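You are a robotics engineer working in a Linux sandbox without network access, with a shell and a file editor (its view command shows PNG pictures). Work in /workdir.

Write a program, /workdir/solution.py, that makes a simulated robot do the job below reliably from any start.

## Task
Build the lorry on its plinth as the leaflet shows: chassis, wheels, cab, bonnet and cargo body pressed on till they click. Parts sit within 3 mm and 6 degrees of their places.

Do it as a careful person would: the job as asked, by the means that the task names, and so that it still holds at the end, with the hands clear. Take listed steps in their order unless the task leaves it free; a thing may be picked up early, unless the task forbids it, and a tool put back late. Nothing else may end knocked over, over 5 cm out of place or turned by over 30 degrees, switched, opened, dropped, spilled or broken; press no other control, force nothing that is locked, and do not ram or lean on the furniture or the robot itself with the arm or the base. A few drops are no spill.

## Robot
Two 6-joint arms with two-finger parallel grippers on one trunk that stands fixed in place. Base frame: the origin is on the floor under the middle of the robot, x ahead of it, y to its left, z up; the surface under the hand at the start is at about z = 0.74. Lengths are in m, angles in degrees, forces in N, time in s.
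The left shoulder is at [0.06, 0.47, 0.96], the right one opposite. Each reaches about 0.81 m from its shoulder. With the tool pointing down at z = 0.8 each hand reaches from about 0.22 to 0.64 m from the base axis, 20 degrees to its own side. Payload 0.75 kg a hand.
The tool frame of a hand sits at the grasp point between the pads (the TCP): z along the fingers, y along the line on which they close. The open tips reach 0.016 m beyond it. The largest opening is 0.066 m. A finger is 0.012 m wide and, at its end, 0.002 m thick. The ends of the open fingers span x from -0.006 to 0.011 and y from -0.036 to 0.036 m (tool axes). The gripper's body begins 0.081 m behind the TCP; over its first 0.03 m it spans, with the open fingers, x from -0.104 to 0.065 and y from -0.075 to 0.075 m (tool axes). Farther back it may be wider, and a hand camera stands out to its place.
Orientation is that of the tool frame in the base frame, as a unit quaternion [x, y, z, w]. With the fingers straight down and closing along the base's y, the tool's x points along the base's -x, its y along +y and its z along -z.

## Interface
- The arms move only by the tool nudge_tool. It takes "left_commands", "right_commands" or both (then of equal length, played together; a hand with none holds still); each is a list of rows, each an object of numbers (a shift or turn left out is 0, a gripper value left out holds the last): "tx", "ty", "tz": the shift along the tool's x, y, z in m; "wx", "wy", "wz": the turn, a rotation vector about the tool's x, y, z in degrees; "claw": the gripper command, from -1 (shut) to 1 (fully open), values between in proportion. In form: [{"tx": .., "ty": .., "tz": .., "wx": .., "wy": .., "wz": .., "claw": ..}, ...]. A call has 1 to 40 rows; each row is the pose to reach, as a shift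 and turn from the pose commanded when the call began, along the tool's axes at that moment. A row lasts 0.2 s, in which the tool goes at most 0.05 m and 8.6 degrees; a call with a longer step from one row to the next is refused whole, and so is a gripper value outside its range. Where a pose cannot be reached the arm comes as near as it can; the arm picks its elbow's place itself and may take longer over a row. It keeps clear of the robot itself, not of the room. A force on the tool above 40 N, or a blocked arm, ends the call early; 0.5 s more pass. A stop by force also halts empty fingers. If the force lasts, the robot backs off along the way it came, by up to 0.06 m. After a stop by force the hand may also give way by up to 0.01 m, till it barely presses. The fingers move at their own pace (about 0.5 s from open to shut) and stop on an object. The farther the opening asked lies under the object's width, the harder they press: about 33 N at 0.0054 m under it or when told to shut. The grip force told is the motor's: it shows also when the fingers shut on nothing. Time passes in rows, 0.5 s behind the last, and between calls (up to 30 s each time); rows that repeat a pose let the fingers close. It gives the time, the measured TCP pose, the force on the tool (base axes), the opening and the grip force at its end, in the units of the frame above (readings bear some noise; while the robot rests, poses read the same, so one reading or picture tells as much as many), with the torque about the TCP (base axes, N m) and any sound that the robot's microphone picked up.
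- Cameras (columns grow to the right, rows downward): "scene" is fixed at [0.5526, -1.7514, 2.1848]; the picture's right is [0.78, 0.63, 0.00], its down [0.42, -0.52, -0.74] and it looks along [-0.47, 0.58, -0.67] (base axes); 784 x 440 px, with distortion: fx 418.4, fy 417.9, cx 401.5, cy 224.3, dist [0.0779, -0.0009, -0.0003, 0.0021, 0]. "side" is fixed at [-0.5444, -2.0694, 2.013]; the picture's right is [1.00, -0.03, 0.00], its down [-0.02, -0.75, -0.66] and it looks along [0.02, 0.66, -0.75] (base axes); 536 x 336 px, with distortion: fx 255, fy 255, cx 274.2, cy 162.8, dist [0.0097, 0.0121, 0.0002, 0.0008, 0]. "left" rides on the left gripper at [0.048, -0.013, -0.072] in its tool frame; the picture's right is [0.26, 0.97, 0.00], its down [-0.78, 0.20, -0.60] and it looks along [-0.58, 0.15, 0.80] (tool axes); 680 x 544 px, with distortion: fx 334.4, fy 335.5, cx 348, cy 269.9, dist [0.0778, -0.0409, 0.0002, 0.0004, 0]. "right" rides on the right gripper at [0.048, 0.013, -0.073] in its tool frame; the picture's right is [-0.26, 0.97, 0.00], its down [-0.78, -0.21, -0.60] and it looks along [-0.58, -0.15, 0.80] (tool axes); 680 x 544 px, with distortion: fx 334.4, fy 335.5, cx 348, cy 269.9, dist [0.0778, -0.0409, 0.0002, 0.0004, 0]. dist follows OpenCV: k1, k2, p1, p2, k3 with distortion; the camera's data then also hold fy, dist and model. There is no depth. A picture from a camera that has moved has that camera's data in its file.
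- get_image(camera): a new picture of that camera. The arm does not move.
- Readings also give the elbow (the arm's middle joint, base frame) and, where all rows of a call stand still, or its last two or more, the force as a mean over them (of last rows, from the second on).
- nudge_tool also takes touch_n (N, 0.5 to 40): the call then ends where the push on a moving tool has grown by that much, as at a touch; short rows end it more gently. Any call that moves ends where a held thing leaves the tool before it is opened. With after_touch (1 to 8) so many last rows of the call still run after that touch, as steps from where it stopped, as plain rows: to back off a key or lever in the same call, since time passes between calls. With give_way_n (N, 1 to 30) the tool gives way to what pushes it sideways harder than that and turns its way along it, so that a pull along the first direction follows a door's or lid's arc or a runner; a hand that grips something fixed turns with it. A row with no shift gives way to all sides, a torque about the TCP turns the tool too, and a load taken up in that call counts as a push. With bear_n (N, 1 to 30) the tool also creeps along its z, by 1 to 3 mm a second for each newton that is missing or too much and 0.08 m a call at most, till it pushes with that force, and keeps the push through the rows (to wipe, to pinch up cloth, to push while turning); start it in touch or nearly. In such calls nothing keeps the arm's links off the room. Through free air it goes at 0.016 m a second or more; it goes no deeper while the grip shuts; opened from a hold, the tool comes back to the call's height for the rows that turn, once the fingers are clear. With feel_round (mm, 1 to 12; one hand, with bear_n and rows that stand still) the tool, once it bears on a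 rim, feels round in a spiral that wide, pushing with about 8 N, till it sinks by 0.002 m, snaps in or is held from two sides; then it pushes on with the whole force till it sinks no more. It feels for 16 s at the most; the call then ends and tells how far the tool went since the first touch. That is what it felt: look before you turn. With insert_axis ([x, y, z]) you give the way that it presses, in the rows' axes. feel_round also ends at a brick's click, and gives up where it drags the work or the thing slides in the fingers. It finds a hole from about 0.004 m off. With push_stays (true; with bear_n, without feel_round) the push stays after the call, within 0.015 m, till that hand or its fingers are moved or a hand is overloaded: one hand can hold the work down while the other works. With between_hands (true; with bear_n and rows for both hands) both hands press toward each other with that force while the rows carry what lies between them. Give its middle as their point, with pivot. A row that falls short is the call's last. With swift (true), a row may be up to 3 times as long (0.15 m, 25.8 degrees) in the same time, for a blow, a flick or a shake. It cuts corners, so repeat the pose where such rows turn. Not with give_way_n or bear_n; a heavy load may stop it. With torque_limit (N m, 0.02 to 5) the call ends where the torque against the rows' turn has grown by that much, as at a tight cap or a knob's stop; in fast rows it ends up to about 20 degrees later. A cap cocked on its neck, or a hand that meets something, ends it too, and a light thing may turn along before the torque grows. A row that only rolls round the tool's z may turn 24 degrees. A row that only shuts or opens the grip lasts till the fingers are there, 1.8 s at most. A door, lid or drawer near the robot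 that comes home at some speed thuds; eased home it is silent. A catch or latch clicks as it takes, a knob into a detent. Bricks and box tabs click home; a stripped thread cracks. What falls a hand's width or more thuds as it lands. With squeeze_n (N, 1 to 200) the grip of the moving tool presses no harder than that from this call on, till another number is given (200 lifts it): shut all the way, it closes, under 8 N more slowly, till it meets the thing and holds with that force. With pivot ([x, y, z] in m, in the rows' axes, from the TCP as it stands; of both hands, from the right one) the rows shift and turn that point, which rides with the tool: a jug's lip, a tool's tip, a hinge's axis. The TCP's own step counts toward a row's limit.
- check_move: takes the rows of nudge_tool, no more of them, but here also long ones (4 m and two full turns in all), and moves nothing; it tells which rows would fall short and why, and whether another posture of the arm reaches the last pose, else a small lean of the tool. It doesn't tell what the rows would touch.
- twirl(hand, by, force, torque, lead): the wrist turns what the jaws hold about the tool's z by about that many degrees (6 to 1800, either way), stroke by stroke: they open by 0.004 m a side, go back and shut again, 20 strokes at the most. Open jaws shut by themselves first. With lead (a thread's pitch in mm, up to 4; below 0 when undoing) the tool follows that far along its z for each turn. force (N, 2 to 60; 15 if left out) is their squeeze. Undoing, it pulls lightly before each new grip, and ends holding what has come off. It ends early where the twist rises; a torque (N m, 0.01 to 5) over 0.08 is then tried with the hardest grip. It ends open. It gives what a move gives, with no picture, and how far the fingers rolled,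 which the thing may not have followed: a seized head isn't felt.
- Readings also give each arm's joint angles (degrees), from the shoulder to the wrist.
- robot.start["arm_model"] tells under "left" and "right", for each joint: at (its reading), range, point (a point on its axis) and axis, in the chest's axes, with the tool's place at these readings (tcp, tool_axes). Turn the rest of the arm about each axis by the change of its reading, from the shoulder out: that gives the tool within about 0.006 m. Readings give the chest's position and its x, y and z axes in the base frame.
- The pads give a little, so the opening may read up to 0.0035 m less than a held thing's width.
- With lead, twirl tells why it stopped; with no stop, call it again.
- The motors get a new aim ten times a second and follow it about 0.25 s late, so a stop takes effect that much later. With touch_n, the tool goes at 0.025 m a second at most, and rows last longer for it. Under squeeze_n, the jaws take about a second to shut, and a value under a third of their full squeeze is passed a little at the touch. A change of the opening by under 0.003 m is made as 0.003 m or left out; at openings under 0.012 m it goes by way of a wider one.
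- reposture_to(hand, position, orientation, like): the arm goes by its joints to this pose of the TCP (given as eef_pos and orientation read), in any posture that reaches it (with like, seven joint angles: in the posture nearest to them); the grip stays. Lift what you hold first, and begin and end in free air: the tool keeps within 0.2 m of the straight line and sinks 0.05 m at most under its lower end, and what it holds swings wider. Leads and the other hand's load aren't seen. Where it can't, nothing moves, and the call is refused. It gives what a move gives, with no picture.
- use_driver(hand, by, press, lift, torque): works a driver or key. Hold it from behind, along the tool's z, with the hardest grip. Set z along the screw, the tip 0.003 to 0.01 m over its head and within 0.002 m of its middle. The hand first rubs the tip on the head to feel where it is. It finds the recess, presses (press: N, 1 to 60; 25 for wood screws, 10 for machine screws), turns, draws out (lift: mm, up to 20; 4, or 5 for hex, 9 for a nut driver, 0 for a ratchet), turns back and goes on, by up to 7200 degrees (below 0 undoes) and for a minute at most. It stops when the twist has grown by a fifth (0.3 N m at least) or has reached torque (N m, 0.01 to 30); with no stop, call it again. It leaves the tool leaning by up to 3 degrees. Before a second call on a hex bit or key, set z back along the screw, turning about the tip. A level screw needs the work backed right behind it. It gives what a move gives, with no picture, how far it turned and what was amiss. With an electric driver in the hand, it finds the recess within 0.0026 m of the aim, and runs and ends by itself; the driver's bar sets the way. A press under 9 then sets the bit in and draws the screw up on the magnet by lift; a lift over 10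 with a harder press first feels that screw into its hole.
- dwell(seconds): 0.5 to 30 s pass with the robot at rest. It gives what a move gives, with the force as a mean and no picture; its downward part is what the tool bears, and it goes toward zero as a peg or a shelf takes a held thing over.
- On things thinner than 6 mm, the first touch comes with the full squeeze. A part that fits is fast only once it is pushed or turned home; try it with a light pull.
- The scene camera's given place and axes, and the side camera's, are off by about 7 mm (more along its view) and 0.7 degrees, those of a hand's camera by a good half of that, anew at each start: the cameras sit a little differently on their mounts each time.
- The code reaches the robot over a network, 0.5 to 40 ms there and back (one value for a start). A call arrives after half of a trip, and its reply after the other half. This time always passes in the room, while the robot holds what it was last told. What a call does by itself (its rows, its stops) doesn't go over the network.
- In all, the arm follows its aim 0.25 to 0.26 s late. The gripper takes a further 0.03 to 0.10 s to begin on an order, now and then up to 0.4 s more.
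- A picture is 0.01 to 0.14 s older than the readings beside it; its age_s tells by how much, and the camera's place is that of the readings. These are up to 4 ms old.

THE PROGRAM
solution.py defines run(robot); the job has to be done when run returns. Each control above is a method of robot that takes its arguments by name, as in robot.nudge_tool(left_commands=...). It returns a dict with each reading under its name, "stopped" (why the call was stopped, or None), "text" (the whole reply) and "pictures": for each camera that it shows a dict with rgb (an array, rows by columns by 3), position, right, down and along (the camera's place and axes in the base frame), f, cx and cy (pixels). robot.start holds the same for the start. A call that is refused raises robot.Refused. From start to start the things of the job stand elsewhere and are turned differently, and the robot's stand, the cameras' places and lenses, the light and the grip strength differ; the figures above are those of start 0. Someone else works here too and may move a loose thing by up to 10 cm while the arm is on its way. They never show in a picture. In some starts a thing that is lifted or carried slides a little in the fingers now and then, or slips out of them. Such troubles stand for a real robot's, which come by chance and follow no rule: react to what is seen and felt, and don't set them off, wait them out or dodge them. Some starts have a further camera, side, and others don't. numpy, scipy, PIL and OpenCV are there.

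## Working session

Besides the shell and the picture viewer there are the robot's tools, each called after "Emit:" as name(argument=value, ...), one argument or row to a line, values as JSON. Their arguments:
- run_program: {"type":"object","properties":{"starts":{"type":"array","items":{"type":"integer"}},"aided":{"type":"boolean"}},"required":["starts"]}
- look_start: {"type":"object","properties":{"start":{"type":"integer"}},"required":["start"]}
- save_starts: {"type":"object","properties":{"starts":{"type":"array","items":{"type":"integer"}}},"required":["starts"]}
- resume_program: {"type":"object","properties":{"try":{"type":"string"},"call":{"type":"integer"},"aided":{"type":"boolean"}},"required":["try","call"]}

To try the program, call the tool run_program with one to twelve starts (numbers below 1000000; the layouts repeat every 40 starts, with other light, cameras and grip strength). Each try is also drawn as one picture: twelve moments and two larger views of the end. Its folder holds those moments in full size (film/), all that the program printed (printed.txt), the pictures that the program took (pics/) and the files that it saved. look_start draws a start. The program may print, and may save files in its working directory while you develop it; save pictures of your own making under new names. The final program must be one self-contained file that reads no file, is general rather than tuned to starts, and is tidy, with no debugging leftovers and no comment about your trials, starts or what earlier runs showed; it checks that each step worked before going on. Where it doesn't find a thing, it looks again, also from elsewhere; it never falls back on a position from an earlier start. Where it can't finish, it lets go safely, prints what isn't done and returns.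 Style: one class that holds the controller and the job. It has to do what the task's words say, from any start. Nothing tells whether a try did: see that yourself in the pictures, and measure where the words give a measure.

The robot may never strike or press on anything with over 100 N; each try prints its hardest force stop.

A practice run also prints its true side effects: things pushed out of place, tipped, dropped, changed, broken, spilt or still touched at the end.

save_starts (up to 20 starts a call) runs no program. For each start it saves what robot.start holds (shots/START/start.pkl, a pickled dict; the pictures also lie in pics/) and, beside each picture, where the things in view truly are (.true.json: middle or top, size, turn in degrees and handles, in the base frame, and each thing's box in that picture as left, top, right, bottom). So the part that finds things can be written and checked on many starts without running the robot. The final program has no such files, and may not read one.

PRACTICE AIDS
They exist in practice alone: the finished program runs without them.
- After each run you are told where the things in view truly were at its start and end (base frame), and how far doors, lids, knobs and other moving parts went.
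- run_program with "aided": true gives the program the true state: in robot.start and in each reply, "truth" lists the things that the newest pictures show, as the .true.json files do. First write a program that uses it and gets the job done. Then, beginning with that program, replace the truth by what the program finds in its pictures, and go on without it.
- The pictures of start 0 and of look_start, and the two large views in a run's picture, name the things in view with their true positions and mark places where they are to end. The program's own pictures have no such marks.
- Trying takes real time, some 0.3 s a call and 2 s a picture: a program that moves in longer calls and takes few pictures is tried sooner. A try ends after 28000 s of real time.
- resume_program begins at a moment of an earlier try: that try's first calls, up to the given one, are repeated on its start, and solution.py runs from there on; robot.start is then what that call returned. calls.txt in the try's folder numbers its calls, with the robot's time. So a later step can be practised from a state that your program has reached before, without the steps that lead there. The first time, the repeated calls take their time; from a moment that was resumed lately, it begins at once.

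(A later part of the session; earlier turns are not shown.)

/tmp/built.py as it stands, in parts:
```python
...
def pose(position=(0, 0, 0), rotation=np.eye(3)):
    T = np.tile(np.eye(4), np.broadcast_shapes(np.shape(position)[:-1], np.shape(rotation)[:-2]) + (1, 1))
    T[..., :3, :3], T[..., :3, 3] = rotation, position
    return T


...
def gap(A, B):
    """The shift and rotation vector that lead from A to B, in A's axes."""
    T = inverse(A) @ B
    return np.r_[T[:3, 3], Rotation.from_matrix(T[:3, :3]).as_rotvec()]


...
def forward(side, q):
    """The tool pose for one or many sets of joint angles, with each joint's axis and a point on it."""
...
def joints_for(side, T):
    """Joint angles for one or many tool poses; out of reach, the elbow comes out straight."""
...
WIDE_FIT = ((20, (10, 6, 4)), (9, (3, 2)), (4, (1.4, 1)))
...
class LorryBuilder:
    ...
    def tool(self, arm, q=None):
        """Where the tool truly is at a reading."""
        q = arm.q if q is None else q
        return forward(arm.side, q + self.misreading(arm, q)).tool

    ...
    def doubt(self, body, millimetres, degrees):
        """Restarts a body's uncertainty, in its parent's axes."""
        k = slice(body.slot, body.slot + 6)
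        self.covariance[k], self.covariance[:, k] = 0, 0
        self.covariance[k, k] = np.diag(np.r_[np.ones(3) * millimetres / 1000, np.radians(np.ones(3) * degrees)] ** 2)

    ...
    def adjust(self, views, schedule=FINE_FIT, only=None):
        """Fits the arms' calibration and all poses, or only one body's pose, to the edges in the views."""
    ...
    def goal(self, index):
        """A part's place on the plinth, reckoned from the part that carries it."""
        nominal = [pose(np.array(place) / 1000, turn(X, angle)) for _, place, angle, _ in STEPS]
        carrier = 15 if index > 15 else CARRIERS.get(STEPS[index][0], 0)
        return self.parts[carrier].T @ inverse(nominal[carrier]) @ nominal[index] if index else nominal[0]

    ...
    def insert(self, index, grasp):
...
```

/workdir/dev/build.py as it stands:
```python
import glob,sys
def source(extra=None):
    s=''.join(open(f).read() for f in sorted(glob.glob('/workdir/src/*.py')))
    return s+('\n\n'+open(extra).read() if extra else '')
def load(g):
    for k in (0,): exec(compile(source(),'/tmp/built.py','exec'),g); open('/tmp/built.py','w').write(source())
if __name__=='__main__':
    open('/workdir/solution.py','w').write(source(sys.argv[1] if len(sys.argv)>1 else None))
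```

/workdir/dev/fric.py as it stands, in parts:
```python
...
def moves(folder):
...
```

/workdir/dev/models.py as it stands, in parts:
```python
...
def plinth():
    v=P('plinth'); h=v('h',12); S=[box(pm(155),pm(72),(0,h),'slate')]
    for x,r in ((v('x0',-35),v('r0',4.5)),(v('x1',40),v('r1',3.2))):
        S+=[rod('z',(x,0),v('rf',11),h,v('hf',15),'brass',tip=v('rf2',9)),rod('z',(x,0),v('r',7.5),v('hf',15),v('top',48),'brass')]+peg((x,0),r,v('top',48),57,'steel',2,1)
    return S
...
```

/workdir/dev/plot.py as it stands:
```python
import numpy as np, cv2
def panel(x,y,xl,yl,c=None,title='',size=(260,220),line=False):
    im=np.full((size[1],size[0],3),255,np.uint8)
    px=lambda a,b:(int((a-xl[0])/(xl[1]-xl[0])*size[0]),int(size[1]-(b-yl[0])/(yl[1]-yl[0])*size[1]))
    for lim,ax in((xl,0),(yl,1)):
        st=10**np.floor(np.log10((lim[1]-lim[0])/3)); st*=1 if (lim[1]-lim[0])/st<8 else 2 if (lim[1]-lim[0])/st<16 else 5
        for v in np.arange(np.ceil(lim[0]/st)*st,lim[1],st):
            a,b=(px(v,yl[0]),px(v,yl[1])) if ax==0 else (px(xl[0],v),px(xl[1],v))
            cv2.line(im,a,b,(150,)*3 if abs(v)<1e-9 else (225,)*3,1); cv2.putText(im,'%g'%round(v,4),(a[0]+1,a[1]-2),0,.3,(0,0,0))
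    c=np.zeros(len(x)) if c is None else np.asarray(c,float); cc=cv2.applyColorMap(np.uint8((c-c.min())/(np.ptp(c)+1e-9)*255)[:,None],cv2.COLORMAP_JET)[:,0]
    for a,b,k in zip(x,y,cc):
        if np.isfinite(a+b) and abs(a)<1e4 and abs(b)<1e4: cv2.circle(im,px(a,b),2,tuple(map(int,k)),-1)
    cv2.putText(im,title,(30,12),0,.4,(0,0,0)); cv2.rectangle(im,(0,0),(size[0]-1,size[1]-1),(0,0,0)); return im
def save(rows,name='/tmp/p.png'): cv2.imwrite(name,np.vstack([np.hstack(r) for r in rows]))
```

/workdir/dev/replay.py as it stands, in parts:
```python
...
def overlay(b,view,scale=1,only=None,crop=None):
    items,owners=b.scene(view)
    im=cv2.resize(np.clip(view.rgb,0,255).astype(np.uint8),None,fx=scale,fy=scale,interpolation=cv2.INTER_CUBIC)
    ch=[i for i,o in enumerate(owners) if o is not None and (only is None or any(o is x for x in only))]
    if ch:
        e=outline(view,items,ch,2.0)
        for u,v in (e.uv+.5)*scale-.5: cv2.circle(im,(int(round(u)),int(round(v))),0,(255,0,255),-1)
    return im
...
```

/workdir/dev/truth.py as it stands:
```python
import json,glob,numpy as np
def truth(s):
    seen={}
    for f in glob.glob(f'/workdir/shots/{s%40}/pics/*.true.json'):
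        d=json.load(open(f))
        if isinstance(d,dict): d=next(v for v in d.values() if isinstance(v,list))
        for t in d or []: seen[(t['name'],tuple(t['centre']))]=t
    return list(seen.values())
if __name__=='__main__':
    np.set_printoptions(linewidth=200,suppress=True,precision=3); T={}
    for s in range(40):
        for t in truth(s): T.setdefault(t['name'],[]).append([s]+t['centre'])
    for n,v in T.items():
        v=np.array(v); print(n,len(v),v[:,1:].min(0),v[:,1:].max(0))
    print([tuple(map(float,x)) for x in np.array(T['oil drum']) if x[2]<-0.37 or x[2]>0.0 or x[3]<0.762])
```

Emit:
run_program(
  starts=[5,17,28],
)

```text
start 5: the program ran to its end; ended at 259 s after 264 calls; force stops 0; side effects: none; picture: runs/014_start5/film.png
truly, at the start (base frame, m): slate plinth middle [0.4, 0.106, 0.768], turned -94.0 degrees; lorry engine middle [0.267, 0.415, 0.765], turned 78.0 degrees; lorry radiator middle [0.383, 0.549, 0.762], turned 7.0 degrees; lorry seat middle [0.477, 0.524, 0.77], turned -55.0 degrees; lorry seat middle [0.459, 0.432, 0.77], turned -45.0 degrees; steering column middle [0.458, 0.373, 0.767], turned -90.0 degrees; lorry windscreen middle [0.549, -0.204, 0.767], turned -88.0 degrees; cab roof middle [0.522, -0.083, 0.756], turned -88.0 degrees; lorry fuel tank middle [0.532, 0.493, 0.763], turned -90.0 degrees; oil drum middle [0.452, -0.076, 0.769], turned -115.0 degrees; oil drum middle [0.266, -0.22, 0.769], turned 68.0 degrees; tailgate middle [0.507, -0.206, 0.761], turned -88.0 degrees; lorry chassis middle [0.408, 0.267, 0.764], turned -90.0 degrees; lorry cab middle [0.528, 0.385, 0.787], turned -90.0 degrees; lorry bonnet middle [0.377, 0.401, 0.773], turned -90.0 degrees; cargo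 body middle [0.284, -0.067, 0.772], turned -2.0 degrees
truly, at the end (base frame, m): slate plinth middle [0.4, 0.106, 0.768], turned -94.0 degrees; lorry engine middle [0.267, 0.415, 0.765], turned 78.0 degrees; lorry radiator middle [0.383, 0.549, 0.762], turned 7.0 degrees; lorry seat middle [0.477, 0.524, 0.77], turned -55.0 degrees; lorry seat middle [0.459, 0.432, 0.77], turned -45.0 degrees; steering column middle [0.458, 0.373, 0.767], turned -90.0 degrees; lorry windscreen middle [0.549, -0.204, 0.767], turned -88.0 degrees; cab roof middle [0.522, -0.083, 0.756], turned -88.0 degrees; lorry fuel tank middle [0.532, 0.493, 0.763], turned -90.0 degrees; oil drum middle [0.452, -0.076, 0.769], turned -115.0 degrees; oil drum middle [0.266, -0.22, 0.769], turned 68.0 degrees; tailgate middle [0.507, -0.206, 0.761], turned -88.0 degrees; lorry chassis middle [0.408, 0.267, 0.764], turned -90.0 degrees; lorry cab middle [0.528, 0.385, 0.787], turned -90.0 degrees; lorry bonnet middle [0.377, 0.401, 0.773], turned -90.0 degrees; cargo body middle [0.284, -0.067, 0.772], turned -2.0 degrees

start 17: the program ran to its end; ended at 267 s after 264 calls; force stops 0; side effects: none; picture: runs/014_start17/film.png
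truly, at the start (base frame, m): slate plinth middle [0.456, 0.024, 0.768], turned -88.0 degrees; lorry engine middle [0.338, 0.317, 0.765], turned -90.0 degrees; lorry radiator middle [0.341, 0.4, 0.77], turned 8.0 degrees; lorry seat middle [0.492, 0.453, 0.77], turned -63.0 degrees; lorry seat middle [0.417, 0.523, 0.753], turned -75.0 degrees; steering column middle [0.52, 0.395, 0.767], turned -110.0 degrees; lorry windscreen middle [0.6, -0.253, 0.767], turned -90.0 degrees; cab roof middle [0.578, -0.131, 0.756], turned -90.0 degrees; lorry fuel tank middle [0.582, 0.443, 0.763], turned -90.0 degrees; oil drum middle [0.505, -0.127, 0.769], turned 19.0 degrees; oil drum middle [0.338, -0.301, 0.769], turned 27.0 degrees; tailgate middle [0.558, -0.253, 0.761], turned -90.0 degrees; lorry chassis middle [0.458, 0.217, 0.764], turned -90.0 degrees; lorry cab middle [0.578, 0.335, 0.787], turned -90.0 degrees; lorry bonnet middle [0.429, 0.333, 0.773], turned 75.0 degrees; cargo body middle [0.372, -0.133, 0.772], turned -90.0 degrees
truly, at the end (base frame, m): slate plinth middle [0.456, 0.024, 0.768], turned -88.0 degrees; lorry engine middle [0.338, 0.317, 0.765], turned -90.0 degrees; lorry radiator middle [0.341, 0.4, 0.77], turned 8.0 degrees; lorry seat middle [0.492, 0.453, 0.77], turned -63.0 degrees; lorry seat middle [0.417, 0.523, 0.753], turned -75.0 degrees; steering column middle [0.52, 0.395, 0.767], turned -110.0 degrees; lorry windscreen middle [0.6, -0.253, 0.767], turned -90.0 degrees; cab roof middle [0.578, -0.131, 0.756], turned -90.0 degrees; lorry fuel tank middle [0.582, 0.443, 0.763], turned -90.0 degrees; oil drum middle [0.505, -0.127, 0.769], turned 19.0 degrees; oil drum middle [0.338, -0.301, 0.769], turned 27.0 degrees; tailgate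 middle [0.558, -0.253, 0.761], turned -90.0 degrees; lorry chassis middle [0.458, 0.217, 0.764], turned -90.0 degrees; lorry cab middle [0.578, 0.335, 0.787], turned -90.0 degrees; lorry bonnet middle [0.429, 0.333, 0.773], turned 75.0 degrees; cargo body middle [0.372, -0.133, 0.772], turned -90.0 degrees

start 28: the program ran to its end; ended at 265 s after 264 calls; force stops 0; side effects: none; picture: runs/014_start28/film.png
truly, at the start (base frame, m): slate plinth middle [0.37, 0.053, 0.768], turned -91.0 degrees; lorry engine middle [0.231, 0.327, 0.765], turned -168.0 degrees; lorry radiator middle [0.324, 0.295, 0.77], turned 169.0 degrees; lorry seat middle [0.293, 0.491, 0.77], turned 179.0 degrees; lorry seat middle [0.421, 0.504, 0.767], turned -52.0 degrees; steering column middle [0.352, 0.498, 0.759], turned -168.0 degrees; lorry windscreen middle [0.499, -0.252, 0.767], turned -91.0 degrees; cab roof middle [0.468, -0.121, 0.756], turned -102.0 degrees; lorry fuel tank middle [0.482, 0.443, 0.763], turned -90.0 degrees; oil drum middle [0.369, -0.072, 0.769], turned -15.0 degrees; oil drum middle [0.453, -0.363, 0.769], turned -135.0 degrees; tailgate middle [0.457, -0.251, 0.761], turned -91.0 degrees; lorry chassis middle [0.358, 0.217, 0.764], turned -90.0 degrees; lorry cab middle [0.478, 0.335, 0.787], turned -90.0 degrees; lorry bonnet middle [0.326, 0.389, 0.773], turned -5.0 degrees; cargo body middle [0.272, -0.129, 0.772], turned -91.0 degrees
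truly, at the end (base frame, m): slate plinth middle [0.37, 0.053, 0.768], turned -91.0 degrees; lorry seat middle [0.293, 0.491, 0.77], turned 179.0 degrees; lorry seat middle [0.421, 0.504, 0.767], turned -52.0 degrees; steering column middle [0.352, 0.498, 0.759], turned -168.0 degrees; lorry windscreen middle [0.499, -0.252, 0.767], turned -91.0 degrees; cab roof middle [0.468, -0.121, 0.756], turned -102.0 degrees; lorry fuel tank middle [0.482, 0.443, 0.763], turned -90.0 degrees; oil drum middle [0.369, -0.072, 0.769], turned -15.0 degrees; oil drum middle [0.453, -0.363, 0.769], turned -135.0 degrees; tailgate middle [0.457, -0.251, 0.761], turned -91.0 degrees; lorry chassis middle [0.358, 0.217, 0.764], turned -90.0 degrees; lorry cab middle [0.478, 0.335, 0.787], turned -90.0 degrees; lorry bonnet middle [0.326, 0.389, 0.773], turned -5.0 degrees; cargo body middle [0.272, -0.129, 0.772], turned -91.0 degrees; lorry wheel middle [0.332, 0.453, 0.774], turned 150.0 degrees; lorry wheel middle [0.24, -0.359, 0.774], turned 149.0 degrees
```

```bash
cd /workdir/dev; cat > /tmp/a.py <<'EOF'
import sys; sys.path.insert(0,'/workdir/dev')
from fric import *
from plot import *
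rows=[]
M=[m for m in moves('014_start5') if m.side==1][1:]
print(len(M),[round(m.dt,2) for m in M[8:16]])
for j in range(6):
    S=M[:170]; t=np.arange(len(S)); c=np.array([m.c[-1][j] for m in S]); q=np.array([m.q[j] for m in S]); c-=c[7]; q-=q[7]
    L=np.abs(np.r_[c,q]).max()*1.1
    rows.append([panel(np.r_[t,t],np.r_[c,q],(0,170),(-L if j<3 else -L,L),np.r_[t*0,t*0+1],'q%d'%(j+1),(1400,200))])
save(rows)
EOF
python3 /tmp/a.py
```

```text
260 [0.8, 0.7, 0.7, 0.7, 0.7, 0.7, 0.8, 0.7]
```

View /tmp/p.png

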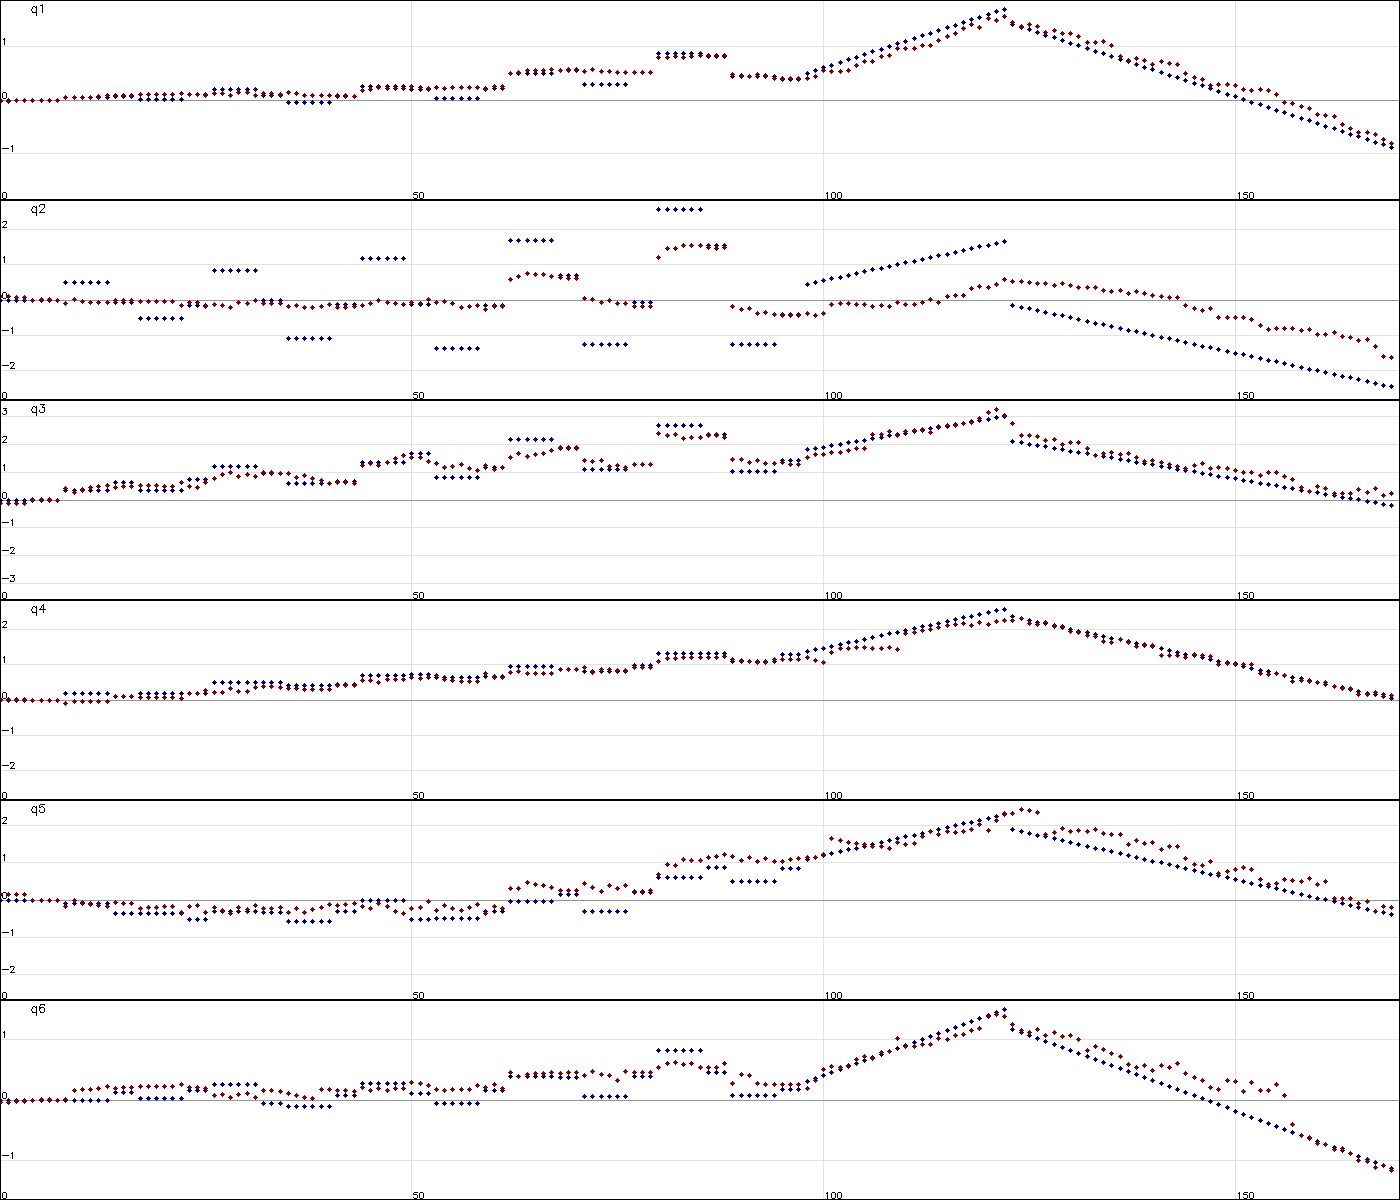

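```bash
cd /workdir/dev; cat > /tmp/a.py <<'EOF'
import sys; sys.path.insert(0,'/workdir/dev')
from fric import *
from plot import *
calls=pickle.load(open('/workdir/runs/014_start5/calls.pkl','rb'))
for c in calls[46:72]: r=c[3]; print(c[0],r['left_eef_pos'],r['left_orientation'],r['left_joint angles'] if 'left_joint angles' in r else [k for k in r])
rows=[]
M=[m for m in moves('014_start5') if m.side==1][1:]
S=M[:170]; t=np.arange(len(S)); C=forward(1,np.array([m.c[-1] for m in S])).tool[:,:3,3]*1e3; Q=forward(1,np.array([m.q for m in S])).tool[:,:3,3]*1e3
for j in range(3):
    c=C[:,j]-C[7,j]; q=Q[:,j]-Q[7,j]
    rows.append([panel(np.r_[t,t],np.r_[c,q],(0,170),(q.min()-2,q.max()+2),np.r_[t*0,t*0+1],'xyz'[j],(1400,300))])
save(rows)
EOF
python3 /tmp/a.py
```

```text
47 [0.3568, 0.0903, 0.898] [0.701, 0.701, 0.088, -0.095] [55.3, 38.2, 0.0, 64.9, -8.0, 89.5, -33.9]
48 [0.3569, 0.0903, 0.8981] [0.701, 0.701, 0.088, -0.095] [55.3, 38.2, 0.0, 64.9, -8.0, 89.6, -33.9]
49 [0.3543, 0.0917, 0.895] [0.701, 0.7, 0.088, -0.1] [55.4, 38.2, 0.0, 65.5, -7.9, 89.5, -33.8]
50 [0.3539, 0.0918, 0.8941] [0.702, 0.7, 0.088, -0.101] [55.4, 38.3, 0.0, 65.6, -7.9, 89.5, -33.8]
51 [0.3538, 0.0919, 0.8939] [0.702, 0.7, 0.089, -0.102] [55.4, 38.3, 0.0, 65.6, -7.8, 89.5, -33.8]
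52 [0.3536, 0.092, 0.8937] [0.702, 0.7, 0.088, -0.102] [55.4, 38.3, 0.0, 65.6, -7.8, 89.5, -33.8]
53 [0.3534, 0.0922, 0.8932] [0.702, 0.7, 0.088, -0.102] [55.4, 38.4, 0.0, 65.6, -7.8, 89.5, -33.8]
54 [0.3533, 0.0923, 0.893] [0.702, 0.7, 0.088, -0.102] [55.4, 38.4, 0.0, 65.7, -7.8, 89.5, -33.8]
55 [0.3529, 0.0923, 0.8929] [0.701, 0.7, 0.088, -0.103] [55.4, 38.4, 0.0, 65.7, -7.7, 89.6, -33.8]
56 [0.353, 0.0924, 0.8931] [0.701, 0.7, 0.088, -0.103] [55.4, 38.4, 0.0, 65.7, -7.7, 89.6, -33.8]
57 [0.353, 0.0924, 0.893] [0.701, 0.7, 0.088, -0.104] [55.4, 38.4, 0.0, 65.7, -7.7, 89.6, -33.8]
58 [0.3535, 0.0913, 0.8937] [0.702, 0.7, 0.087, -0.101] [55.4, 38.3, 0.0, 65.6, -7.7, 89.5, -33.8]
59 [0.354, 0.0915, 0.8943] [0.702, 0.7, 0.088, -0.101] [55.4, 38.3, 0.0, 65.5, -7.8, 89.5, -33.8]
60 [0.3541, 0.0913, 0.8946] [0.702, 0.7, 0.088, -0.1] [55.4, 38.3, 0.0, 65.5, -7.8, 89.5, -33.8]
61 [0.3542, 0.0913, 0.8952] [0.702, 0.7, 0.088, -0.099] [55.4, 38.2, 0.0, 65.5, -7.9, 89.5, -33.8]
62 [0.3543, 0.0911, 0.8955] [0.702, 0.7, 0.088, -0.099] [55.4, 38.2, 0.0, 65.5, -7.9, 89.5, -33.8]
63 [0.3543, 0.091, 0.8957] [0.701, 0.7, 0.088, -0.099] [55.4, 38.2, 0.0, 65.4, -7.9, 89.5, -33.8]
64 [0.354, 0.0906, 0.8956] [0.702, 0.701, 0.086, -0.098] [55.4, 38.2, 0.0, 65.4, -7.8, 89.4, -33.7]
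65 [0.3539, 0.0907, 0.8955] [0.701, 0.7, 0.087, -0.099] [55.4, 38.2, 0.0, 65.5, -7.7, 89.4, -33.7]
66 [0.3538, 0.0907, 0.8954] [0.702, 0.7, 0.087, -0.099] [55.4, 38.2, 0.0, 65.5, -7.7, 89.4, -33.7]
67 [0.3493, 0.0928, 0.8878] [0.701, 0.699, 0.089, -0.113] [55.7, 38.9, 0.0, 65.9, -7.6, 89.9, -33.6]
68 [0.3487, 0.0934, 0.8866] [0.701, 0.698, 0.089, -0.115] [55.7, 39.1, 0.0, 65.9, -7.6, 90.0, -33.6]
69 [0.3486, 0.0935, 0.8865] [0.701, 0.698, 0.09, -0.116] [55.7, 39.1, 0.0, 65.9, -7.6, 90.1, -33.6]
70 [0.3485, 0.0936, 0.8863] [0.701, 0.698, 0.09, -0.116] [55.7, 39.1, 0.0, 65.9, -7.6, 90.1, -33.6]
71 [0.3484, 0.0936, 0.8862] [0.701, 0.698, 0.09, -0.116] [55.7, 39.1, 0.0, 66.0, -7.6, 90.1, -33.5]
72 [0.3482, 0.0937, 0.8861] [0.701, 0.698, 0.09, -0.116] [55.8, 39.1, 0.0, 66.0, -7.6, 90.1, -33.5]
```

View /tmp/p.png

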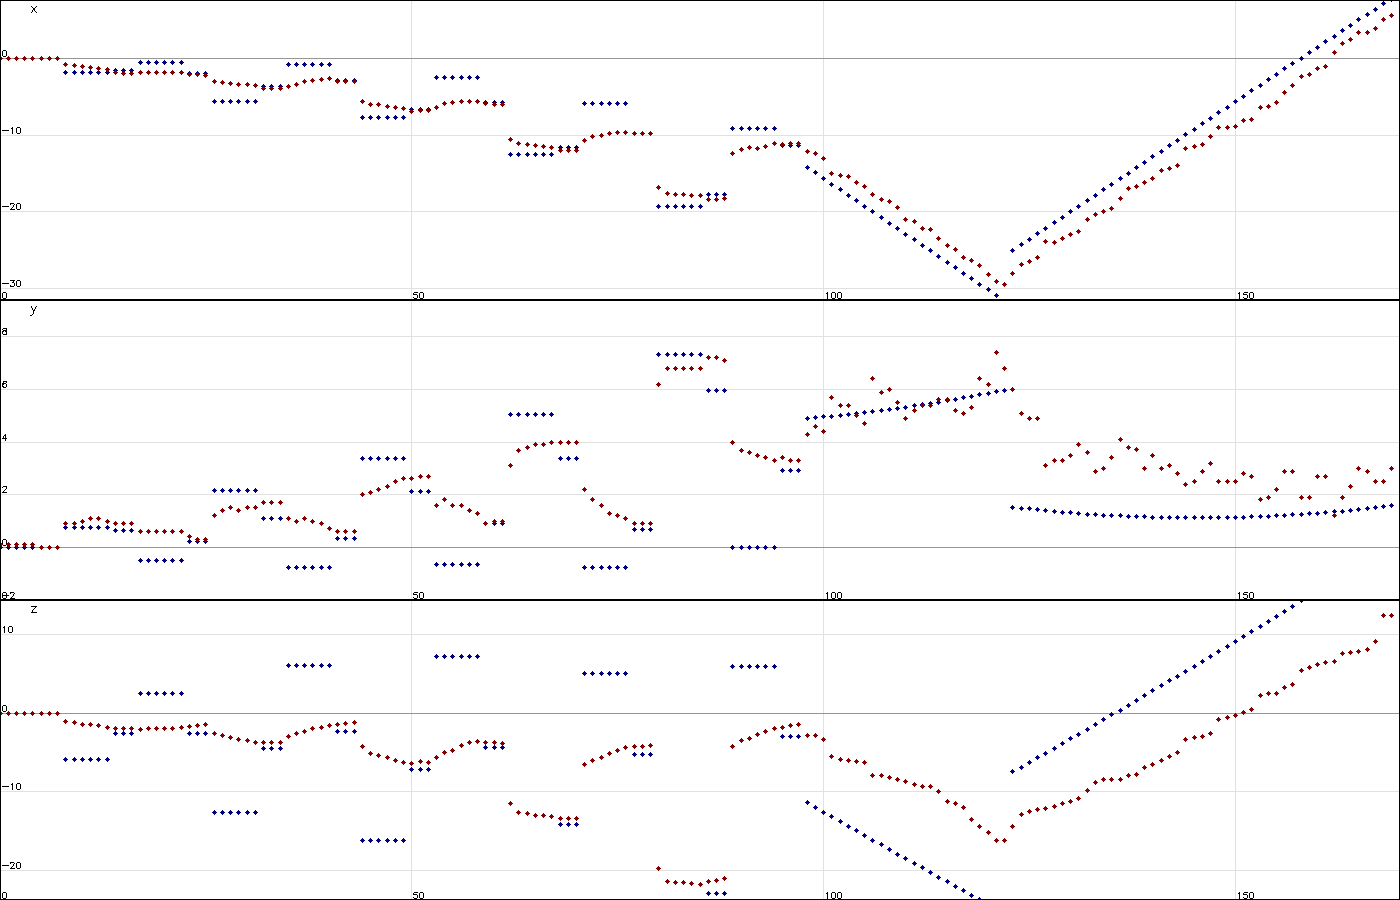

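```bash
cd /workdir/dev; cat > /tmp/a.py <<'EOF'
import sys; sys.path.insert(0,'/workdir/dev')
from fric import *
from plot import *
for f in ('014_start5','014_start17','013_start5'):
  calls=pickle.load(open(f'/workdir/runs/{f}/calls.pkl','rb'))
  for h,side in(('left',1),('right',-1)):
    A=np.array([np.delete(c[3][h+'_joint angles'],2) for c in calls]); T=np.array([pose(c[3][h+'_eef_pos'],Rotation.from_quat(c[3][h+'_orientation']).as_matrix()) for c in calls])
    D=joints_for(side,T)-A; e=(forward(side,A).tool[:,:3,3]-T[:,:3,3])*1e3
    print(f,h,D.mean(0),D.std(0),e.mean(0),e.std(0))
def fused(r,h,side):
    a=np.delete(r[h+'_joint angles'],2); ch=forward(side,a); J=np.radians(np.cross(ch.axes,ch.tool[:3,3]-ch.points)).T
    return a+J.T@np.linalg.solve(J@J.T+np.eye(3)*(0.00005/0.03)**2,np.array(r[h+'_eef_pos'])-ch.tool[:3,3])
calls={c[0]:c[3] for c in pickle.load(open('/workdir/runs/014_start5/calls.pkl','rb'))}
M=[m for m in moves('014_start5') if m.side==1][1:]
q=np.array([fused(calls[m.n],'left',1) for m in M]); c=np.array([m.c[-1] for m in M])
for k in range(104,150): print(k,np.round((q[k]-q[k-1])*100).astype(int),np.round((c[k]-q[k])*100).astype(int))
EOF
python3 /tmp/a.py
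```

```text
014_start5 left [-0.01 -0.11  0.14  0.02 -0.07  0.05] [0.03 0.05 0.08 0.05 0.07 0.07] [ 0.19 -0.25 -0.23] [0.24 0.23 0.31]
014_start5 right [ 0.01 -0.17  0.28 -0.01 -0.15  0.05] [0.04 0.21 0.42 0.06 0.24 0.06] [ 0.19  0.17 -0.24] [0.27 0.3  0.35]
014_start17 left [-0.01 -0.11  0.14  0.03 -0.07  0.03] [0.04 0.06 0.09 0.05 0.08 0.06] [ 0.22 -0.23 -0.22] [0.27 0.23 0.28]
014_start17 right [ 0.01 -0.11  0.16 -0.02 -0.09  0.04] [0.03 0.05 0.09 0.06 0.08 0.06] [ 0.19  0.18 -0.26] [0.26 0.28 0.36]
013_start5 left [ 0.01 -0.08  0.1  -0.02 -0.04  0.06] [0.04 0.05 0.07 0.08 0.08 0.09] [ 0.27 -0.16 -0.09] [0.26 0.27 0.32]
013_start5 right [ 0.02 -0.08  0.11 -0.01 -0.09  0.03] [0.04 0.04 0.07 0.08 0.09 0.09] [0.17 0.   0.11] [0.25 0.24 0.38]
104 [11 -1  6  0 -3 10] [ 17 -69  11   2  -2  18]
105 [ 8  3 -2 -1  3 10] [ 15 -67  17   8   0  13]
106 [-1 -1 41  0  1  0] [ 21 -61 -19  13   4  18]
107 [10  1  0  0  0 10] [ 15 -57 -14  18   9  13]
108 [1 1 3 1 1 0] [ 19 -53 -12  22  13  18]
109 [11  3  1  1  0 20] [ 13 -51  -8  27  18   3]
110 [-1 -4  8 50  0  0] [ 19 -42 -11 -18  23   8]
111 [1 3 5 1 3 0] [ 23 -40 -12 -13  24  13]
112 [ 8  2  5 -1 15  0] [ 20 -37 -12  -7  15  18]
113 [ 1  3 -3  0  6  0] [ 24 -35  -4  -3  14  23]
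114 [ 7  0 15  9  4 10] [ 22 -30 -13  -7  15  18]
115 [ 9 17 -1  0 11  0] [ 17 -42  -7  -1   9  23]
116 [ 8  3  0 -1 -2 10] [ 14 -40  -2   4  16  18]
117 [ 6  2  8 12  2  0] [ 14 -38  -5  -3  19  23]
118 [ 5 16  5 -2  1  0] [ 14 -49  -5   4  23  28]
119 [-1 -1 28 -1 -1  0] [ 20 -42 -28  10  29  33]
120 [13  3 11  1 -1 20] [ 12 -40 -34  13  35  18]
121 [ 1 16  2  0 34  0] [ 16 -51 -31  18   6  23]
122 [ 9  3 -7 -1  2  0] [ 12 -50 -19  24   8  28]
123 [-15  -1 -40  12  10 -20] [  -1 -229  -68  -10  -42   15]
124 [ -5  -4 -31  -2   2   0] [  -1 -230  -43  -13  -49   10]
125 [ -1   0  -8  -1   2 -10] [  -5 -234  -39  -17  -56   15]
126 [  3   0  -3 -19  -2   0] [ -13 -239  -41   -3  -58   10]
127 [-10  -2 -15   1 -60   0] [  -8 -242  -32   -9   -3    5]
128 [ 0 -2 -2  0 10  0] [ -13 -245  -35  -14  -18    0]
129 [ -1  -3  -4 -11  -2   0] [ -16 -248  -36   -8  -21   -5]
130 [-7 -2 -2  1 -1  0] [ -14 -251  -39  -14  -25  -10]
131 [ -6  -7   4  -2  -2 -10] [ -14 -249  -49  -17  -28   -5]
132 [ -9   0 -24 -10   2 -10] [  -9 -254  -30  -12  -34    0]
133 [  1   0 -25  -9   5   0] [ -16 -259  -10   -8  -44   -5]
134 [  0  -5   2 -10  -6   0] [ -20 -259  -17   -3  -43  -10]
135 [-7  0  1  1  1  0] [ -18 -264  -23   -9  -49  -15]
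136 [-22  -2  -1   9  -5 -30] [  -1 -267  -28  -23  -49   10]
137 [ -2  -7   0 -21 -27   0] [  -4 -265  -32   -7  -28    5]
138 [-1 -1 -3 -1 -2  0] [  -8 -269  -35  -12  -31    0]
139 [  2   0 -20  -9   1   0] [ -16 -273  -20   -8  -37   -5]
140 [-9 -5  1  0  3  0] [ -12 -274  -26  -13  -45  -10]
141 [  1  -2  -9 -19 -14   0] [ -18 -276  -21    1  -36  -15]
142 [-3 -7  1 -1 -1  0] [ -20 -275  -27   -3  -40  -20]
143 [ -2  -1 -10  -1   0   0] [ -24 -279  -22   -7  -45  -25]
144 [-19 -24  -1   0 -39 -10] [  -9 -260  -25  -12  -11  -20]
145 [ -5  -2  -2   2   0 -10] [  -9 -263  -29  -19  -15  -15]
146 [ -4  -2   2  -2   3 -10] [ -11 -267  -36  -23  -23  -10]
147 [-12  -2  -7   0  -1 -10] [  -4 -270  -34  -27  -27   -5]
148 [ -1 -21  -4 -16 -23   0] [  -8 -254  -35  -16   -9  -10]
149 [ 3 -4  3 -9 -5  0] [ -16 -255  -43  -12   -8  -15]
```

```bash
cd /workdir
cd dev; cat > /tmp/a.py <<'EOF'
import sys; sys.path.insert(0,'/workdir/dev')
from snap import *
for f,ks in (('013_start13',(18,19,25,26,27,28,29,32,36,37,38)),('013_start5',(19,20,26,27,32,37,38,43,48,49,54,59,60,65))):
  for k in ks:
    b,arm,view,tag=load(f,k); ch=b.parts[0]
    if ch.parent is not b.plinth: continue
    for j in range(6): b.covariance[arm.slot+j,arm.slot+j]+=np.radians(.1)**2
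    b.doubt(b.plinth,(2,2,.1),(.02,.02,1)); b.doubt(ch,1.5,1.5)
    if arm.held: b.doubt(arm.held,(2,.4,2),(1,3,1))
    b.adjust([view],WIDE_FIT); e=gap(b.goal(0),ch.T); sd=np.sqrt(b.covariance.diagonal()[ch.slot:ch.slot+6])
    print(f[4:],k,tag,'chas %.2f plin %.2f'%(ch.score,b.plinth.score),e[:3]*1e3,np.degrees(e[3:]),'sd',sd[:3]*1e3,np.degrees(sd[3:]))
EOF
OMP_NUM_THREADS=1 python3 /tmp/a.py | sed 's/  */ /g'
```

```text
start13 25 1 wheel chas 0.49 plin 0.81 [-0.5 1.17 1.84] [ 2.25 -1.05 -0.06] sd [0.55 0.49 1.03] [0.38 0.37 0.3 ]
start13 26 1 wheel chas 0.54 plin 0.81 [-0.36 -0.02 1.11] [-0.22 -0.24 0.12] sd [0.59 0.36 1.1 ] [0.3 0.42 0.43]
start13 27 1 wheel chas 0.54 plin 0.81 [-0.54 -0.06 0.84] [-0.41 -0.2 0.21] sd [0.58 0.36 1.1 ] [0.3 0.42 0.43]
start13 28 1 wheel chas 0.52 plin 0.80 [-0.66 -0.18 -0.68] [-0.16 0.54 -0.12] sd [0.62 0.79 0.91] [0.3 0.28 0.54]
start13 29 1 wheel chas 0.55 plin 0.49 [-0.55 0.04 0.05] [-0.18 0.09 0.51] sd [0.36 0.64 0.62] [0.27 0.22 0.25]
start13 32 1 wheel chas 0.57 plin 0.85 [-0.89 -0.01 0.7 ] [ 0.36 -0.46 -0.12] sd [0.45 0.23 1.03] [0.43 0.37 0.12]
start13 36 2 wheel chas 0.41 plin 0.74 [-0.41 1.51 -0.89] [-1.48 -2.12 -1.46] sd [0.28 0.44 1.02] [0.62 0.71 0.28]
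start13 37 2 wheel chas 0.52 plin 0.86 [-0.81 0.59 -0.51] [ 2.76 -0.69 0.29] sd [0.58 1.22 1.05] [0.41 0.69 0.33]
start13 38 2 wheel chas 0.52 plin 0.88 [-0.82 0.58 0.42] [ 2.52 -1.18 0.43] sd [0.58 1.22 1.19] [0.45 0.79 0.33]
start5 26 1 wheel chas 0.56 plin 0.84 [-0.79 0.37 0.6 ] [ 0.33 -0.25 -0.25] sd [0.56 0.36 1. ] [0.31 0.37 0.47]
start5 27 1 wheel chas 0.56 plin 0.85 [-0.87 0.4 0.18] [ 0.37 -0.09 -0.24] sd [0.55 0.37 0.97] [0.31 0.36 0.45]
start5 32 1 wheel chas 0.63 plin 0.84 [-0.77 0.13 0.51] [ 0.3 -0.28 -0.25] sd [0.41 0.27 0.87] [0.39 0.3 0.16]
start5 37 2 wheel chas 0.64 plin 0.82 [0.57 0.22 0.9 ] [ 0.39 -0.85 0.03] sd [0.4 0.3 1.2] [0.35 0.77 0.26]
start5 38 2 wheel chas 0.62 plin 0.82 [-0.11 -0.02 -0.45] [ 0.3 0.06 -0.07] sd [0.38 0.28 0.89] [0.35 0.78 0.25]
start5 43 2 wheel chas 0.62 plin 0.81 [-0.17 -0.13 0.11] [-0.16 -0.15 -0.09] sd [0.25 0.17 0.52] [0.64 0.35 0.1 ]
start5 48 3 wheel chas 0.57 plin 0.77 [-0.65 -0.14 -0.63] [ 0.62 0.36 -0.25] sd [0.34 0.48 0.98] [0.32 0.38 0.22]
start5 49 3 wheel chas 0.57 plin 0.76 [-0.67 -0.1 -0.67] [ 0.61 0.37 -0.25] sd [0.34 0.48 0.96] [0.32 0.37 0.22]
start5 54 3 wheel chas 0.64 plin 0.78 [-0.38 -0.1 -0.21] [ 0.32 0.11 -0.16] sd [0.37 0.44 1.02] [0.35 0.38 0.2 ]
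start5 59 4 wheel chas 0.62 plin 0.57 [ 0.25 0.29 -0.08] [ 0.26 -0.01 -0.3 ] sd [0.32 1.21 0.4 ] [0.26 0.23 0.63]
start5 60 4 wheel chas 0.62 plin 0.57 [ 0.19 0.36 -0.18] [ 0.3 -0.07 -0.33] sd [0.31 1.22 0.38] [0.26 0.23 0.64]
start5 65 4 wheel chas 0.62 plin 0.55 [ 0.02 -0.2 -0.57] [ 0.74 -0.3 0.04] sd [0.31 0.97 0.51] [0.32 0.27 0.5 ]
```

```bash
cd /workdir/dev; sed -n 20,51p replay.py; cat > /tmp/a.py <<'EOF'
import sys; sys.path.insert(0,'/workdir/dev')
from snap import *
ims=[]
for f,k,refit in (('013_start13',37,0),('013_start13',37,1),('013_start5',37,1),('013_start13',32,0)):
    b,arm,view,tag=load(f,k); ch=b.parts[0]
    if refit:
        for j in range(6): b.covariance[arm.slot+j,arm.slot+j]+=np.radians(.1)**2
        b.doubt(b.plinth,(2,2,.1),(.02,.02,1)); b.doubt(ch,1.5,1.5); b.doubt(arm.held,(2,.4,2),(1,3,1))
    b.adjust([view],WIDE_FIT)
    view.rgb=255*(view.rgb/255)**.6
    ims.append(overlay(b,view,2)[:520,360:1060])
cv2.imwrite('/tmp/p.png',np.vstack([np.hstack(ims[:2]),np.hstack(ims[2:])])[...,::-1])
EOF
OMP_NUM_THREADS=1 python3 /tmp/a.py
```

```text
    if ch:
        e=outline(view,items,ch,2.0)
        for u,v in (e.uv+.5)*scale-.5: cv2.circle(im,(int(round(u)),int(round(v))),0,(255,0,255),-1)
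    return im
def sheet(ims,cols,name):
    h=max(i.shape[0] for i in ims); w=max(i.shape[1] for i in ims)
    ims=[cv2.copyMakeBorder(i,0,h-i.shape[0],0,w-i.shape[1],0) for i in ims]
    ims+= [np.zeros_like(ims[0])]*(-len(ims)%cols)
    cv2.imwrite(name,np.vstack([np.hstack(ims[k:k+cols]) for k in range(0,len(ims),cols)])[...,::-1])
def crop(b,view,body,size=300,dots=True,pad=1.25):
    P=apply(inverse(b.camera(view))@b.where(body),np.vstack(body.form.corners)); uv=pixels(view,P); c=(uv.min(0)+uv.max(0))/2; h=np.ptp(uv,axis=0).max()/2*pad+4
    k=size/(2*h); M=np.array([[k,0,-k*(c[0]-h)],[0,k,-k*(c[1]-h)]]); im=cv2.warpAffine(view.rgb,M,(size,size),flags=cv2.INTER_CUBIC)
    im=(255*np.clip(im/255,0,1)**0.7).astype(np.uint8); items,owners=b.scene(view)
    if dots:
        e=outline(view,items,[i for i,o in enumerate(owners) if o is body],max(1.0,5/k))
        for u,v in e.uv@M[:,:2].T+M[:,2]: cv2.circle(im,(int(round(u)),int(round(v))),1,(255,0,255),-1)
    return im
def state(s):
    """survey state with the parts found (cached)"""
    f=f'/workdir/dev/cache/state{s}.pkl'; os.makedirs('/workdir/dev/cache',exist_ok=True)
    if not os.path.exists(f):
        b,views=replay(s); b.parts=[b.add_body(k) for k,*_ in STEPS]
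        for p,T in zip(b.parts,pickle.load(open(f'/tmp/found{s}.pkl','rb'))): p.T,p.found=T,True
        pickle.dump(dict(T=[x.T for x in b.bodies],cal=[a.calibration for a in b.arms],reply=b.reply),open(f,'wb'))
    d=pickle.load(open(f,'rb'))
    class R: start=d['reply']
    b=LorryBuilder(R())
    for k,T in zip(['left mat','right mat','plinth']+[x[0] for x in STEPS],d['T']): x=b.add_body(k); x.T,x.found=T,True
    b.mats,b.plinth,b.parts=b.bodies[:2],b.bodies[2],b.bodies[3:]
    for a,c in zip(b.arms,d['cal']): a.calibration=c
    b.table,b.leaflet=((form,pose((b.mats[0].T[0,3],0,TABLE))) for form,_ in (b.table,b.leaflet))
    return b
```

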